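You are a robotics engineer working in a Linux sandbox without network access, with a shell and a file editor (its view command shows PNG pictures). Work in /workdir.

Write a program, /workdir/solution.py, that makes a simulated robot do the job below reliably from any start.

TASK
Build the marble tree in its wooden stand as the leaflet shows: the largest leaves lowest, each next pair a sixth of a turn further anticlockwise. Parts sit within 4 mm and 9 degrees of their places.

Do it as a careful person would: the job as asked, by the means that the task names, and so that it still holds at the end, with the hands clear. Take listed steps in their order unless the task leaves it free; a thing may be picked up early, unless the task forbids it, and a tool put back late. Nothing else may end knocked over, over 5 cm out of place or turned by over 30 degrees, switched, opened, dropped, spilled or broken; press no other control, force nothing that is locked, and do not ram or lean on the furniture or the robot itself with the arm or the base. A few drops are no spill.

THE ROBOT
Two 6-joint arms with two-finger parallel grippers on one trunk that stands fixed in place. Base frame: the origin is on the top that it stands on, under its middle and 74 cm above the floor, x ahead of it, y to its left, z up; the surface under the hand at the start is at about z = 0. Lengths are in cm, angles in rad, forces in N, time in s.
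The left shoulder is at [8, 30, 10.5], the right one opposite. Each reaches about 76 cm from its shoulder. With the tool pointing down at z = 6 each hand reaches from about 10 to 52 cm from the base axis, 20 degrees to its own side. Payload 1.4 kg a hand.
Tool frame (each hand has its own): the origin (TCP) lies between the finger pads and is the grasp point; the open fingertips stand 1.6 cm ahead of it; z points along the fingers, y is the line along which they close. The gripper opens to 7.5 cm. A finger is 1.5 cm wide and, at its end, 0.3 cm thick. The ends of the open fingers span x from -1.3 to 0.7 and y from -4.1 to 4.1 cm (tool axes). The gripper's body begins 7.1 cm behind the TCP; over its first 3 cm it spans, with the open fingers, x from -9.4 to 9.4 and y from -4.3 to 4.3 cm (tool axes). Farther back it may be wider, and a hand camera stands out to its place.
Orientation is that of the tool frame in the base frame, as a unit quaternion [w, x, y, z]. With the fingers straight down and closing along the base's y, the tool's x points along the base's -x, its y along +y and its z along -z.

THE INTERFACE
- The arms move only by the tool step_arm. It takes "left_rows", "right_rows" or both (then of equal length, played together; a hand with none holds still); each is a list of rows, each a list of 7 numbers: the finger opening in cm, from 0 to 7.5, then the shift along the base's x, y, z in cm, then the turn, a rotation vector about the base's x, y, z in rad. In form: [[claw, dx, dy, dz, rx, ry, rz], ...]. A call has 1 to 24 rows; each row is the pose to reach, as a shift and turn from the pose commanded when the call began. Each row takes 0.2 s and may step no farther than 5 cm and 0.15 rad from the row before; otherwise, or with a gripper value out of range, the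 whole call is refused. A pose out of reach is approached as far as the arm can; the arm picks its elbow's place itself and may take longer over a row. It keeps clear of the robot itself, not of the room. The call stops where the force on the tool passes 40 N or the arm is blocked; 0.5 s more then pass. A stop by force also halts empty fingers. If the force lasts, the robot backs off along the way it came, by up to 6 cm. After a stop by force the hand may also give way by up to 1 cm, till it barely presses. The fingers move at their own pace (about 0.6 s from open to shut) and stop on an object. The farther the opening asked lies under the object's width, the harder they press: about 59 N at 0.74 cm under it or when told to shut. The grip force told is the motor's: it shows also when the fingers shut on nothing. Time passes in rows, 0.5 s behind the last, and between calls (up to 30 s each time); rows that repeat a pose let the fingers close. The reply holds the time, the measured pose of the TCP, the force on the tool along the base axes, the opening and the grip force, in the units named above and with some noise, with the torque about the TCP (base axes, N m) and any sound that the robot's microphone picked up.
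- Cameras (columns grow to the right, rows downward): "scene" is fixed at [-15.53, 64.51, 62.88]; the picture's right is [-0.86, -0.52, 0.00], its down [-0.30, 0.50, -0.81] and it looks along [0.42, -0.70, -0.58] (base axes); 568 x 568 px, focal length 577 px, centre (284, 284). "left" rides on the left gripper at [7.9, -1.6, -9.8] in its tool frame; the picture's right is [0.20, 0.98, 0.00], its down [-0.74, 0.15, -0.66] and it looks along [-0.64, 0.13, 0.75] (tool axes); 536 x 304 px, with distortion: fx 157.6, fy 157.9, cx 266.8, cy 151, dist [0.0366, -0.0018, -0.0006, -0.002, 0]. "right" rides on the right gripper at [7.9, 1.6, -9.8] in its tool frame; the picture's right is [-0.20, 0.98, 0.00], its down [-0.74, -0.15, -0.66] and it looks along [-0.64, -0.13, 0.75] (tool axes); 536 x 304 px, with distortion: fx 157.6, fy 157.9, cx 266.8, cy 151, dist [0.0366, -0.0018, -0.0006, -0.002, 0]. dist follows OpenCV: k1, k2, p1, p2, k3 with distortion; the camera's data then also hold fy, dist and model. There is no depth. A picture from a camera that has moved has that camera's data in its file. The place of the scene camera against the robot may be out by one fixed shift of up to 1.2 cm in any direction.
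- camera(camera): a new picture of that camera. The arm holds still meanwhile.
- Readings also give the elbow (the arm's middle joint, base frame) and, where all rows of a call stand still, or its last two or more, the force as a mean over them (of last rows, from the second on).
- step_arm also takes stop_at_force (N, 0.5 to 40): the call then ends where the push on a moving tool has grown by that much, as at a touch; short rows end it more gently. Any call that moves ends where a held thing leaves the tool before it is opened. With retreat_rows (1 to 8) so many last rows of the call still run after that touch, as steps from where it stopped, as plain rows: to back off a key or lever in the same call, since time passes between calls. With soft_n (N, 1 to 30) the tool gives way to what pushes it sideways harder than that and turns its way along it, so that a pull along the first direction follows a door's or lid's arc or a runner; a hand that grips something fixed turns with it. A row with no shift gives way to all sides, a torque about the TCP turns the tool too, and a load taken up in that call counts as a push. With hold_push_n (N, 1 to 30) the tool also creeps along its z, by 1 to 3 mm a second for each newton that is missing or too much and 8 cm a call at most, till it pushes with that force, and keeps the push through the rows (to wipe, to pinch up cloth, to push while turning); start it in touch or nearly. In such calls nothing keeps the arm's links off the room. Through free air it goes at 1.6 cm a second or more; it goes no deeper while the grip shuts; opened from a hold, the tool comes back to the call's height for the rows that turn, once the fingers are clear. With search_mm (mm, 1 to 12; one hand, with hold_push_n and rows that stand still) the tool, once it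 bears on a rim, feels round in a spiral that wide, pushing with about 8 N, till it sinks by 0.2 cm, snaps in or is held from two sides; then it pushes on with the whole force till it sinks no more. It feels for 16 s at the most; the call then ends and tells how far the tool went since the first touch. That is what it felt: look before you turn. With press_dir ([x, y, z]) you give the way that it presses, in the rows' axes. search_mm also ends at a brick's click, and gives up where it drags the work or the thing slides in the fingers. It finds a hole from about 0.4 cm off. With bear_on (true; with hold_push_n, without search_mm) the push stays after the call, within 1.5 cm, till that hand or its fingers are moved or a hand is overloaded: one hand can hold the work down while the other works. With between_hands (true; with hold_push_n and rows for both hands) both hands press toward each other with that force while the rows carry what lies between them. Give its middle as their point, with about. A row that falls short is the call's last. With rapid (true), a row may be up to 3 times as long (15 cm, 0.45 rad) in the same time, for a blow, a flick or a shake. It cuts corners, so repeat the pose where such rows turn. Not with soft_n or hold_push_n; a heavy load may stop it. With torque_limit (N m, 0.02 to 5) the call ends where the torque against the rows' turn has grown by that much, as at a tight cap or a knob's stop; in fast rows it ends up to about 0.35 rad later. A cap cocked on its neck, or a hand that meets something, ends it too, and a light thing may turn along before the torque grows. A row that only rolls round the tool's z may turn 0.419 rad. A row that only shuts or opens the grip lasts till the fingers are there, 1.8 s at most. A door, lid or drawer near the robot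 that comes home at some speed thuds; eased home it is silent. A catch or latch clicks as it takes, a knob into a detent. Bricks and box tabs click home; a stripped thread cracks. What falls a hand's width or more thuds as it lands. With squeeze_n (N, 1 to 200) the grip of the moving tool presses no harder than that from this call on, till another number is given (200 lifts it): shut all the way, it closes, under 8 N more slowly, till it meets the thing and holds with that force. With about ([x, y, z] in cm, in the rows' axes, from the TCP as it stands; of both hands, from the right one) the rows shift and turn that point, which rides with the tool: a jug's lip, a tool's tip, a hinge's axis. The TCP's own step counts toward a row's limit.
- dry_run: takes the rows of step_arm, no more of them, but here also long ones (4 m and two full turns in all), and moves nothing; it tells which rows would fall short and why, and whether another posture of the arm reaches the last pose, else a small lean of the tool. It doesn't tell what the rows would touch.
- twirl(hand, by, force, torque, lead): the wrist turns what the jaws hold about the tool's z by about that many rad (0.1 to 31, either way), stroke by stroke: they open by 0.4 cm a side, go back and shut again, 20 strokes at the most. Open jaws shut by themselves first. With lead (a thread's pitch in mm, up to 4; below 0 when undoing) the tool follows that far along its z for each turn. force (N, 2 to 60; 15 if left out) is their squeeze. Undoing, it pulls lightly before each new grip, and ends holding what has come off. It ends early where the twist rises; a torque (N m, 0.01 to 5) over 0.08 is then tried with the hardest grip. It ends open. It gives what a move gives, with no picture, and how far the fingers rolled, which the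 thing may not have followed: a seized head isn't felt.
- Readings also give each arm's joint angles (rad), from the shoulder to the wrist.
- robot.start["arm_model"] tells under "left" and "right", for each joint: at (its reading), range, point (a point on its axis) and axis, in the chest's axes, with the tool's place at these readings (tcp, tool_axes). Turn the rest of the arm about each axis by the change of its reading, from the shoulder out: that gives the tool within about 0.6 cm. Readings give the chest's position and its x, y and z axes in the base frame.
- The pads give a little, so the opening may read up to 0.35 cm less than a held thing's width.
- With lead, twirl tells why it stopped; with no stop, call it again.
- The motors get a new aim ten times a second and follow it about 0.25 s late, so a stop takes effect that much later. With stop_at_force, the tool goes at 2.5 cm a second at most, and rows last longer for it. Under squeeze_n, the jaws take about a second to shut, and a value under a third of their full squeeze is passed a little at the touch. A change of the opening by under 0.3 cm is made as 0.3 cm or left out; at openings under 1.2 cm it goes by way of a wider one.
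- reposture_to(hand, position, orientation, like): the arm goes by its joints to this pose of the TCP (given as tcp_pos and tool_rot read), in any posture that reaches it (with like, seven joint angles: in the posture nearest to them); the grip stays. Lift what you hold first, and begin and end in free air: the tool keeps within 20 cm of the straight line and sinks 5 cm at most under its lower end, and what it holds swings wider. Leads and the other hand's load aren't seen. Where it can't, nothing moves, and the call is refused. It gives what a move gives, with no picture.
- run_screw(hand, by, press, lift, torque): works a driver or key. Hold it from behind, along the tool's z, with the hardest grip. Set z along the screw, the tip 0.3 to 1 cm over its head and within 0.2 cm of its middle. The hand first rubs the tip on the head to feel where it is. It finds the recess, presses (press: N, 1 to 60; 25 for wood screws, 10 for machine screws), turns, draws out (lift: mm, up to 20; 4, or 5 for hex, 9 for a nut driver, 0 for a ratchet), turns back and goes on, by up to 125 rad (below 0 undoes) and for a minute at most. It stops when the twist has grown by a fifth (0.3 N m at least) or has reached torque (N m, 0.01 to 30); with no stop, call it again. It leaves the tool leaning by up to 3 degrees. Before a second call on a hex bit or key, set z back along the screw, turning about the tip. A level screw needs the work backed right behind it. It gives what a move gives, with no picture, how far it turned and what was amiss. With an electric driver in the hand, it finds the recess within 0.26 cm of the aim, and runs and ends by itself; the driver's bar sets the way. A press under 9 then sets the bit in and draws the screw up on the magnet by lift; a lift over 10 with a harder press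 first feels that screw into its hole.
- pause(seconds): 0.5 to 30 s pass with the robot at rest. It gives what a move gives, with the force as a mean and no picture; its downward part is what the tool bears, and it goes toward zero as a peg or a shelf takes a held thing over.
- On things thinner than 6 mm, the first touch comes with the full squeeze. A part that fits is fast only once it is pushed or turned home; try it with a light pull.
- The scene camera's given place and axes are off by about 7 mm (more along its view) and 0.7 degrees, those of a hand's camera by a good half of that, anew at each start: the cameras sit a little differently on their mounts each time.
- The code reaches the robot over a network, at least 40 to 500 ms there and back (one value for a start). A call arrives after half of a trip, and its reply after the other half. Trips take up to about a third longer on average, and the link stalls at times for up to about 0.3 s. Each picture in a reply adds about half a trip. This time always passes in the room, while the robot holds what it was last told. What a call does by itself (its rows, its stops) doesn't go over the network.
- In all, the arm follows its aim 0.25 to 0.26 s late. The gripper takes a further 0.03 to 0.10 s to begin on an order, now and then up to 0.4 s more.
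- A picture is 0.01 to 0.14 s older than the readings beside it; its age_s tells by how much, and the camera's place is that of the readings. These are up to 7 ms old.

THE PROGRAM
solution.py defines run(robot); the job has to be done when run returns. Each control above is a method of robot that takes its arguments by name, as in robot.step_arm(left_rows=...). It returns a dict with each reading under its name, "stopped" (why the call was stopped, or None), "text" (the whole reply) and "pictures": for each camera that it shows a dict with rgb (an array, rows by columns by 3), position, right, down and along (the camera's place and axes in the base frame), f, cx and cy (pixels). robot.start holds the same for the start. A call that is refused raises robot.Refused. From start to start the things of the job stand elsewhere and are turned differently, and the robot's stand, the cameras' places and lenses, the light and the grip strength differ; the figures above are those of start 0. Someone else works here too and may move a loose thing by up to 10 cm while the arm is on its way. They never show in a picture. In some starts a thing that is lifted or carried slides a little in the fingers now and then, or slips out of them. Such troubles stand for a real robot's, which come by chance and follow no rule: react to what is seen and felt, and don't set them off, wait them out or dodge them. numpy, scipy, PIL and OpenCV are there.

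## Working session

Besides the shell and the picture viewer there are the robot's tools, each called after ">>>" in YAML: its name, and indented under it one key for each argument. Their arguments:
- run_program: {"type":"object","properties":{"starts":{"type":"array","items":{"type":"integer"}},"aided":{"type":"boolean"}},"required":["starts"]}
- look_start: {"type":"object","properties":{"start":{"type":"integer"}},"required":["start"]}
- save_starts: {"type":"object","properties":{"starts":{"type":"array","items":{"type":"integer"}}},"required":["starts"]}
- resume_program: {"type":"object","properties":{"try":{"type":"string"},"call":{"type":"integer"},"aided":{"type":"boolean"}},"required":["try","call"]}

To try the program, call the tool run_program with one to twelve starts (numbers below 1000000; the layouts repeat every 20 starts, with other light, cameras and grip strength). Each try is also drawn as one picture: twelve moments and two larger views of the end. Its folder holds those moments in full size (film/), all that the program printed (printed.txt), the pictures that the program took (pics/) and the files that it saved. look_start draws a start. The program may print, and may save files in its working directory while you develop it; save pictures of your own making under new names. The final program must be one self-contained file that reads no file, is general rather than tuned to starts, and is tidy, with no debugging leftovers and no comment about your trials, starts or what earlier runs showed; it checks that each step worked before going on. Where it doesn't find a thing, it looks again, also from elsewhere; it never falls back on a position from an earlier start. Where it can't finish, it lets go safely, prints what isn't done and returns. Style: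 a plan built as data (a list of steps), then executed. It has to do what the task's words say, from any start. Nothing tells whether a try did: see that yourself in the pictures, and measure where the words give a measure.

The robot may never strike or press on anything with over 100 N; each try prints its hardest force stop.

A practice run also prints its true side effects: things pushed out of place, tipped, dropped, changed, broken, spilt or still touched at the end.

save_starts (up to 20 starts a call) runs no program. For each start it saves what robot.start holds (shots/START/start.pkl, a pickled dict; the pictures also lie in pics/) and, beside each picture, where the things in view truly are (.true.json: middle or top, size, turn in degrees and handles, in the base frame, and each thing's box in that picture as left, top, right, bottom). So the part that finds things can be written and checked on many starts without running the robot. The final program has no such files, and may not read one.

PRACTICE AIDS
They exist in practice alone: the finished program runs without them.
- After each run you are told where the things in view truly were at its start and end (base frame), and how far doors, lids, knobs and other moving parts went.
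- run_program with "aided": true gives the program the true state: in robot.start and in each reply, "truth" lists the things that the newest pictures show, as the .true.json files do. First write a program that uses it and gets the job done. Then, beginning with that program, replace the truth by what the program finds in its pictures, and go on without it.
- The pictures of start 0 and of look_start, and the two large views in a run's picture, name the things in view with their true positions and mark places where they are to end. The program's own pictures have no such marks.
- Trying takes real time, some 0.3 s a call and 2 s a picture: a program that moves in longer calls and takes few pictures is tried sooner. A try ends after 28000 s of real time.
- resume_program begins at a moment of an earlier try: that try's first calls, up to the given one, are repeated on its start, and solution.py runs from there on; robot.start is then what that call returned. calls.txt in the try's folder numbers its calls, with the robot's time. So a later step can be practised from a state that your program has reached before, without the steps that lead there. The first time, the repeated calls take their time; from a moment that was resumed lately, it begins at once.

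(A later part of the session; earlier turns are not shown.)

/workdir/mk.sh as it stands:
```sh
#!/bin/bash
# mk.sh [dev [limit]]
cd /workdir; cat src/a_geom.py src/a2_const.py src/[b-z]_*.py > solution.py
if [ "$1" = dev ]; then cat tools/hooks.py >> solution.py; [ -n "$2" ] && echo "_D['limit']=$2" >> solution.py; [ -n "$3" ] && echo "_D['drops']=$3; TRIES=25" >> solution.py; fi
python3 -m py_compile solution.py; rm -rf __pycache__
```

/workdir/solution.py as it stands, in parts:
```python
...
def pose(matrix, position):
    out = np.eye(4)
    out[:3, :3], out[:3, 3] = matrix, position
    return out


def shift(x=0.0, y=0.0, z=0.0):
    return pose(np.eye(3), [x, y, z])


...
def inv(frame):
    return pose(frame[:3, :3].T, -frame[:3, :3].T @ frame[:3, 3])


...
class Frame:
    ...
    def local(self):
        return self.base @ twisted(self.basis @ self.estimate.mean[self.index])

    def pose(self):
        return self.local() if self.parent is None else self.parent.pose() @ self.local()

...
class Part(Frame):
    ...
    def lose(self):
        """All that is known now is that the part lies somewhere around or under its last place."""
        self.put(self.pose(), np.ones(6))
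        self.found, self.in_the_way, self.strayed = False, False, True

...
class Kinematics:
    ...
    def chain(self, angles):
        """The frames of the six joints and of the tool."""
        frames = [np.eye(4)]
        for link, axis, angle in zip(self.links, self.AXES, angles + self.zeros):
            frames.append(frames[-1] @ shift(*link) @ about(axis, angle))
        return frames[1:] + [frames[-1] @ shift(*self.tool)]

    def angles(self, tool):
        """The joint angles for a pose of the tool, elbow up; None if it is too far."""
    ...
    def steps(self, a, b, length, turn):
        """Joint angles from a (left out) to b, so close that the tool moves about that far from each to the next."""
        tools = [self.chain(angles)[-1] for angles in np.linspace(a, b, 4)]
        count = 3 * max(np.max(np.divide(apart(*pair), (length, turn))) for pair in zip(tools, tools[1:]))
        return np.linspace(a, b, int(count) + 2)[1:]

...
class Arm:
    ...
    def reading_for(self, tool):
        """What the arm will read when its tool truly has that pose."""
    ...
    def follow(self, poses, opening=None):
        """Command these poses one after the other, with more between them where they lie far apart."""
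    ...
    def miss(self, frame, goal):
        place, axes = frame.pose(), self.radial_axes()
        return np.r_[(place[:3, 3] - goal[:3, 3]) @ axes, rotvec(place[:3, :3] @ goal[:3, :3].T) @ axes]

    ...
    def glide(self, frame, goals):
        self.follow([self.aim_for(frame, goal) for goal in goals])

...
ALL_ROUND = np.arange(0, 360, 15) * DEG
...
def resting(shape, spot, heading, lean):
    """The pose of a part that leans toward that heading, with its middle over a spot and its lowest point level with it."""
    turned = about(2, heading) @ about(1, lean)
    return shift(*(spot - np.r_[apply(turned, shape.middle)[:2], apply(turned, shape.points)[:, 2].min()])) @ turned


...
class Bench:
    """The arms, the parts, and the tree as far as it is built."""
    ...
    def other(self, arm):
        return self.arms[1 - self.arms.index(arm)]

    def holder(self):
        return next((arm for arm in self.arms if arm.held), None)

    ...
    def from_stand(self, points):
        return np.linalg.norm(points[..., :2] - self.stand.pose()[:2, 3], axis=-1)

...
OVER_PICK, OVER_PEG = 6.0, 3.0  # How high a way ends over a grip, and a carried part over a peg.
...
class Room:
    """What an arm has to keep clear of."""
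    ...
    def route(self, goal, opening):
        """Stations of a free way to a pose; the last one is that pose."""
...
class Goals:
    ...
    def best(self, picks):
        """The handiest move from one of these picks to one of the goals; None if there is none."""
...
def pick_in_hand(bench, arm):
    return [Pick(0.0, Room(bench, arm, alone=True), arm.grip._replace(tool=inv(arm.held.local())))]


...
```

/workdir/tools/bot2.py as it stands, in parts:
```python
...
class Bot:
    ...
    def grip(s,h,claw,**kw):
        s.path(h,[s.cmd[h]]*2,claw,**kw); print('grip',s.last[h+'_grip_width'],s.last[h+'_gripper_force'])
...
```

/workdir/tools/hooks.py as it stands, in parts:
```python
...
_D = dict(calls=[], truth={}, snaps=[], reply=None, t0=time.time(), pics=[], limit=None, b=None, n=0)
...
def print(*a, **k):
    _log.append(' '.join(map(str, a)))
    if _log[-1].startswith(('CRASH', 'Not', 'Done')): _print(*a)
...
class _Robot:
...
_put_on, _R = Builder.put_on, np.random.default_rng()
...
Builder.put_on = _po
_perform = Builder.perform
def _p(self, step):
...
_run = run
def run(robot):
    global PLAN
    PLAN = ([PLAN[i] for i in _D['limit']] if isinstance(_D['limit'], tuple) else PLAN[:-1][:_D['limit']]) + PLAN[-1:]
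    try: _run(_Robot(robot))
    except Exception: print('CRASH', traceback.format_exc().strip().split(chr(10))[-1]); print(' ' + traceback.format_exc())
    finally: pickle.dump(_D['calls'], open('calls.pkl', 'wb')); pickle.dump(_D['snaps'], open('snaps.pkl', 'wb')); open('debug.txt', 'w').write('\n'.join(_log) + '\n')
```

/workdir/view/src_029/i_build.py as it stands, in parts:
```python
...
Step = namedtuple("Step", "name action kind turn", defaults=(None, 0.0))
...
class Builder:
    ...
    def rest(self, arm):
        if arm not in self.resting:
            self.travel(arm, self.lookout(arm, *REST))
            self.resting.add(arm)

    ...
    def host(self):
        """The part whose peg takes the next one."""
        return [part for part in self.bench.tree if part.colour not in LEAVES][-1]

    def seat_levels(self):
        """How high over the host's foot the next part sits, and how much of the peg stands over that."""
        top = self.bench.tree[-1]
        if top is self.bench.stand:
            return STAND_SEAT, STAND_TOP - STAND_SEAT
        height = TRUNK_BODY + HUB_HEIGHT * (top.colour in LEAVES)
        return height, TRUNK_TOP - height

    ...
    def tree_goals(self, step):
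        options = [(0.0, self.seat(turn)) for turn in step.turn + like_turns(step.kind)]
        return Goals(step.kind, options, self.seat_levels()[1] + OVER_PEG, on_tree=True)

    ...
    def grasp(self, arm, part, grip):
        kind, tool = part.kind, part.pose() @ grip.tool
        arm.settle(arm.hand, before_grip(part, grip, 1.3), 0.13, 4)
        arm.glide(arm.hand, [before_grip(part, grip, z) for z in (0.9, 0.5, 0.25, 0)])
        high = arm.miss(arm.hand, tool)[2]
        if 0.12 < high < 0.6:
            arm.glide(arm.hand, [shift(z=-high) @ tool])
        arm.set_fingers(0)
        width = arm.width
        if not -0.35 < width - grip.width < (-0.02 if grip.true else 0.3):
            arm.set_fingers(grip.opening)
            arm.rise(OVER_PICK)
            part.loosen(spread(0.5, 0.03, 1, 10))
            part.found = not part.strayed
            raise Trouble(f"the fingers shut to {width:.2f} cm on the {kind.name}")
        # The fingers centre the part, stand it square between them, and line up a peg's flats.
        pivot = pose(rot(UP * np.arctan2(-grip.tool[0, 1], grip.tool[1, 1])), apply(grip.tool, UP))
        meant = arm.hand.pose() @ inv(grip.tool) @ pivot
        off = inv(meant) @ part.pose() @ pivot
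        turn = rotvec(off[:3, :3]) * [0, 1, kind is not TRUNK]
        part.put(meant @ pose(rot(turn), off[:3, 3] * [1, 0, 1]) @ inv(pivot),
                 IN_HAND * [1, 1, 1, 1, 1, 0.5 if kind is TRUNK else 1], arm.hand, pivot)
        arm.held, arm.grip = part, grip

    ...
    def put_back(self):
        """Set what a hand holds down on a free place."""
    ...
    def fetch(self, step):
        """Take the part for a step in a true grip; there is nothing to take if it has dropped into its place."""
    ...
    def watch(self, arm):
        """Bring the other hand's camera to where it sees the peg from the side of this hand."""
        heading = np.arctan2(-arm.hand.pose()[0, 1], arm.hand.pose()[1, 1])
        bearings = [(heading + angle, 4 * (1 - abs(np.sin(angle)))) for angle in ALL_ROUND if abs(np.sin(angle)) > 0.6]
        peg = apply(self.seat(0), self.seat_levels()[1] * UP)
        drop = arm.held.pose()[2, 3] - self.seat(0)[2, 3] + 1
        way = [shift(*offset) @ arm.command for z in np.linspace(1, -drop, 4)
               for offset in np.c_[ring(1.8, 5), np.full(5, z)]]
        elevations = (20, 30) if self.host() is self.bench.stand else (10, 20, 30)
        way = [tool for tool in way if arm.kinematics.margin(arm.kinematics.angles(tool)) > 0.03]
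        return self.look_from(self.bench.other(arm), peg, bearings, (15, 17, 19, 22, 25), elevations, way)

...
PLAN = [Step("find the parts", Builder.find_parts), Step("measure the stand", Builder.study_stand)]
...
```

```bash
cd /workdir; export OMP_NUM_THREADS=1 OPENBLAS_NUM_THREADS=1; tools/edit.sh <<'E'
sub('i_build.py',"""        high = arm.miss(arm.hand, tool)[2]
        if 0.12 < high < 0.6:
            arm.glide(arm.hand, [shift(z=-high) @ tool])
""","""        beyond = 0.0
        while beyond < 0.8 and (high := arm.miss(arm.hand, tool)[2]) > 0.12:
            beyond += min(high, 0.35)
            arm.glide(arm.hand, [shift(z=-beyond) @ tool])
""")
sub('i_build.py',"""bearings = [(heading + angle, 4 * (1 - abs(np.sin(angle)))) for angle in ALL_ROUND if abs(np.sin(angle)) > 0.6]""",
"""bearings = [(heading + angle, 4 * (1 - side) + 3 * (side < 0.6))
                    for angle, side in zip(ALL_ROUND, np.abs(np.sin(ALL_ROUND))) if side > 0.4]""")
sub('i_build.py',"elevations = (20, 30) if self.host() is self.bench.stand else (10, 20, 30)","elevations = (20, 30, 40) if self.host() is self.bench.stand else (10, 20, 30, 40)")
sub('i_build.py',"(15, 17, 19, 22, 25), elevations","(15, 17, 19, 22, 25, 29), elevations")
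sub('/workdir/tools/hooks.py',"_perform = Builder.perform","""def _drop(self, step):
    b = self.bench; arm = b.holder(); part = arm.held; self.rest(b.other(arm)); m = self.tree_goals(step).best(pick_in_hand(b, arm))
    end = shift(z=self.seat_levels()[1] + OVER_PEG) @ m.goal @ inv(part.local()); K = arm.kinematics
    ends = [arm.angles] + [K.angles(arm.reading_for(s)) for s in Room(b, arm).route(end, 4)]
    path = [K.chain(q)[-1] for a, c in zip(ends, ends[1:]) for q in K.steps(a, c, 1.5, 0.06)]
    cut = _R.choice([i for i, p in enumerate(path) if i > 0 and np.hypot(*(p - path[-1])[:2, 3]) < 10]); self.resting.discard(arm)
    arm.follow(path[:cut][::-2][::-1]); arm.held = None; part.lose(); arm.follow(path[cut:cut + 3], arm.grip.opening + 1)
    print(f'Trouble: DROP {part.kind.name} r {b.from_stand(part.pose()[:3, 3]):.1f} z {part.pose()[2, 3]:.1f}'); return part
_loose = Bench.loose
Bench.loose = lambda self: [p for p in _loose(self) if not getattr(p, 'gone', 0)]
def _test(self, step):
    def got():
        for _ in range(4):
            try:
                if not (self.bench.holder() and self.bench.holder().grip.true): self.put_back(); self.fetch(step)
                return True
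            except Trouble as t: print(f'Trouble: {t}')
    if not got(): return
    for rep in range(_D['reps']):
        part = _drop(self, step)
        if not got(): part.gone = True; print('Trouble: LOST'); break
        print('Trouble: RECOVERED')
        if not self.bench.holder(): return
    self.put_back()
_perform = Builder.perform""")
sub('/workdir/tools/hooks.py',"    try: _run(_Robot(robot))","    if 'tests' in _D: PLAN = PLAN[:-1] + [Step('test ' + k.name, _test, k) for k in _D['tests']] + PLAN[-1:]\n    try: _run(_Robot(robot))")
E
./mk.sh dev 8; echo "_D['reps']=2; _D['tests']=[TRUNK,LEAF['yellow'],TRUNK,LEAF['orange'],BUD,TRUNK]" >> solution.py; V=1 timeout 300 python3 tools/sim.py 17 2>&1 | tail -1 | cut -c1-200
```

```text
17 picks 10 calls 506 rows 3838 cpu 77 [142]Trying another viewpoint: there is no free way. [505]Trouble: the trunk piece was not found. [506]Not done: put on trunk piece 6, put on the red leaves, put
```

>>> run_program:
  starts: [2,5,8]
  aided: true

```text
start 2: the program ran to its end; ended at 2122 s after 980 calls; force stops 0; side effects: none; picture: runs/030_start2/film.png
truly, at the start (base frame, cm): tree stand middle [28.0, -7.6, 1.4], turned -95.0 degrees; trunk piece middle [25.9, -25.0, 2.3], turned -95.0 degrees; purple leaf pair middle [30.1, 14.8, 1.0], turned -97.0 degrees; trunk piece middle [24.9, -31.1, 2.3], turned -114.0 degrees; blue leaf pair middle [23.2, 28.1, 1.0], turned -90.0 degrees; trunk piece middle [23.8, -37.2, 2.3], turned -78.0 degrees; green leaf pair middle [38.6, 27.7, 1.0], turned -99.0 degrees; trunk piece middle [32.1, -26.0, 2.3], turned -91.0 degrees; yellow leaf pair middle [37.7, 12.5, 1.0], turned -88.0 degrees; trunk piece middle [31.0, -32.1, 2.3], turned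 -106.0 degrees; orange leaf pair middle [22.3, 12.9, 1.0], turned -101.0 degrees; trunk piece middle [29.9, -38.2, 2.3], turned -83.0 degrees; red leaf pair middle [31.0, 30.0, 1.0], turned -86.0 degrees; pink bud middle [37.1, -33.2, 2.5], turned -90.0 degrees; trunk tray middle [31.0, -32.1, 0.5], turned -100.0 degrees; leaf tray middle [30.5, 20.9, 0.5], turned -94.0 degrees
truly, at the end (base frame, cm): tree stand middle [28.0, -7.6, 1.4], turned -95.0 degrees; purple leaf pair middle [28.0, -7.6, 3.6], turned -94.0 degrees; blue leaf pair middle [28.0, -7.6, 6.2], turned 146.0 degrees; trunk piece middle [28.0, -7.6, 8.6], turned 26.0 degrees; green leaf pair middle [28.0, -7.6, 8.8], turned -154.0 degrees; trunk piece middle [27.4, -13.6, 4.8], turned -134.0 degrees; yellow leaf pair middle [39.4, -0.6, 0.6], turned -99.0 degrees; trunk piece middle [31.8, -12.7, 2.6], turned -14.0 degrees; orange leaf pair middle [35.3, -7.0, 2.4], turned 71.0 degrees; trunk piece middle [44.6, -15.4, 1.2], turned 26.0 degrees; red leaf pair middle [31.1, 30.0, 1.0], turned -86.0 degrees; pink bud middle [49.2, 1.9, 1.6], turned -140.0 degrees; trunk tray middle [31.0, -32.1, 0.5], turned -100.0 degrees; leaf tray middle [30.6, 20.9, 0.5], turned -94.0 degrees; shirt basket middle [36.5, -60.5, 4.5], turned 180.0 degrees; yellow t-shirt middle [37.4, -60.8, 3.6], its own corners (two of the hem, then the upper outer ends) [[37.0, -52.9, 0.5], [37.8, -60.1, 0.5], [27.6, -65.7, 0.5], [45.1, -55.3, 0.5]], the middle of its top edge [35.1, -69.2, 0.9], 20% lying open
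Done: the marble tree is built.

start 5: the program ran to its end; ended at 2354 s after 1005 calls; force stops 0; side effects: none; picture: runs/030_start5/film.png
truly, at the start (base frame, cm): tree stand middle [24.6, -13.8, 1.4], turned -83.0 degrees; trunk piece middle [16.6, -34.3, 2.3], turned -71.0 degrees; purple leaf pair middle [25.3, 8.9, 1.0], turned -89.0 degrees; trunk piece middle [18.1, -40.3, 2.3], turned -90.0 degrees; blue leaf pair middle [16.7, 21.1, 1.0], turned -82.0 degrees; trunk piece middle [19.6, -46.3, 2.3], turned -54.0 degrees; green leaf pair middle [32.1, 22.8, 1.0], turned -91.0 degrees; trunk piece middle [22.6, -32.7, 2.3], turned -67.0 degrees; yellow leaf pair middle [33.1, 7.6, 1.0], turned -80.0 degrees; trunk piece middle [24.1, -38.7, 2.3], turned -82.0 degrees; orange leaf pair middle [17.8, 6.0, 1.0], turned -93.0 degrees; trunk piece middle [25.7, -44.7, 2.3], turned -59.0 degrees; red leaf pair middle [24.3, 24.1, 1.0], turned -78.0 degrees; pink bud middle [30.1, -37.2, 2.5], turned -66.0 degrees; trunk tray middle [24.1, -38.7, 0.5], turned -76.0 degrees; shirt basket middle [31.5, -65.5, 4.5], turned 180.0 degrees
truly, at the end (base frame, cm): tree stand middle [30.2, -17.5, 1.4], turned -131.0 degrees; trunk piece middle [5.5, 9.1, 1.9], turned -49.0 degrees; purple leaf pair middle [30.2, -17.5, 3.6], turned -129.0 degrees; trunk piece middle [30.2, -17.5, 3.4], turned -71.0 degrees; blue leaf pair middle [30.3, -17.5, 6.2], turned 108.0 degrees; trunk piece middle [30.2, -17.5, 6.0], turned 49.0 degrees; green leaf pair middle [30.2, -17.5, 8.8], turned 169.0 degrees; trunk piece middle [35.5, -16.5, 3.1], turned -119.0 degrees; yellow leaf pair middle [25.3, 8.9, 1.0], turned 93.0 degrees; trunk piece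 middle [30.2, -17.5, 8.6], turned -11.0 degrees; orange leaf pair middle [17.9, 6.1, 1.0], turned -96.0 degrees; trunk piece middle [25.9, -12.9, 2.4], turned 36.0 degrees; red leaf pair middle [24.2, 24.3, 1.0], turned -78.0 degrees; pink bud middle [33.0, 7.8, 2.5], turned -111.0 degrees; trunk tray middle [24.1, -38.9, 0.5], turned -76.0 degrees; leaf tray middle [24.8, 15.3, 0.5], turned -86.0 degrees
Done: the marble tree is built.

start 8: the program ran to its end; ended at 1573 s after 683 calls; force stops 0; side effects: none; picture: runs/030_start8/film.png
truly, at the start (base frame, cm): tree stand middle [34.1, -10.7, 1.4], turned -91.0 degrees; trunk piece middle [25.6, -27.0, 2.3], turned -97.0 degrees; purple leaf pair middle [30.3, 14.8, 1.0], turned -100.0 degrees; trunk piece middle [24.3, -33.1, 2.3], turned -116.0 degrees; blue leaf pair middle [24.1, 28.4, 1.0], turned -93.0 degrees; trunk piece middle [23.0, -39.2, 2.3], turned -80.0 degrees; green leaf pair middle [39.5, 27.3, 1.0], turned -102.0 degrees; trunk piece middle [31.7, -28.3, 2.3], turned -93.0 degrees; yellow leaf pair middle [37.8, 12.2, 1.0], turned -91.0 degrees; trunk piece middle [30.4, -34.4, 2.3], turned -108.0 degrees; orange leaf pair middle [22.4, 13.3, 1.0], turned -104.0 degrees; trunk piece middle [29.1, -40.5, 2.3], turned -85.0 degrees; red leaf pair middle [32.1, 29.9, 1.0], turned -89.0 degrees; pink bud middle [36.4, -35.7, 2.5], turned -92.0 degrees; trunk tray middle [30.4, -34.4, 0.5], turned -102.0 degrees; leaf tray middle [31.0, 20.9, 0.5], turned -97.0 degrees
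truly, at the end (base frame, cm): tree stand middle [34.1, -10.6, 1.4], turned -91.0 degrees; trunk piece middle [34.1, -10.6, 6.0], turned -87.0 degrees; purple leaf pair middle [34.1, -10.6, 3.6], turned -87.0 degrees; trunk piece middle [34.1, -10.6, 3.4], turned -89.0 degrees; blue leaf pair middle [34.1, -10.6, 6.2], turned 155.0 degrees; trunk piece middle [39.3, -17.5, 3.0], turned 52.0 degrees; green leaf pair middle [34.1, -10.6, 8.8], turned -149.0 degrees; trunk piece middle [30.7, -6.0, 3.1], turned 83.0 degrees; yellow leaf pair middle [44.4, -18.4, 0.6], turned -97.0 degrees; trunk piece middle [34.1, -10.6, 8.6], turned 32.0 degrees; orange leaf pair middle [46.0, -4.0, 0.6], turned -69.0 degrees; trunk piece middle [29.1, -40.5, 2.3], turned -85.0 degrees; red leaf pair middle [32.1, 29.9, 1.0], turned -88.0 degrees; pink bud middle [36.6, -35.7, 2.5], turned -176.0 degrees; trunk tray middle [30.4, -34.4, 0.5], turned -102.0 degrees; leaf tray middle [31.0, 20.9, 0.5], turned -96.0 degrees
Done: the marble tree is built.
```

```bash
cd /workdir; ls; ls tries 2>/dev/null | tail -8; cat tools/rc.sh
```

```text
mk.sh
pics
res.pkl
runs
shots
solution.py
src
start0
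tools
view
#!/bin/bash
# rc.sh RUN : recovery story
for d in runs/$1*; do echo "# $d"; grep -E "^==|RECOG|  move|Trouble|Trying|STOP|SHORT|CRASH|Not done" $d/debug.txt | sed -E 's/ +/ /g; s/\[ /[/g; s/Trouble: //; s/ real=.*//' | cut -c1-${2:-170}; done
```

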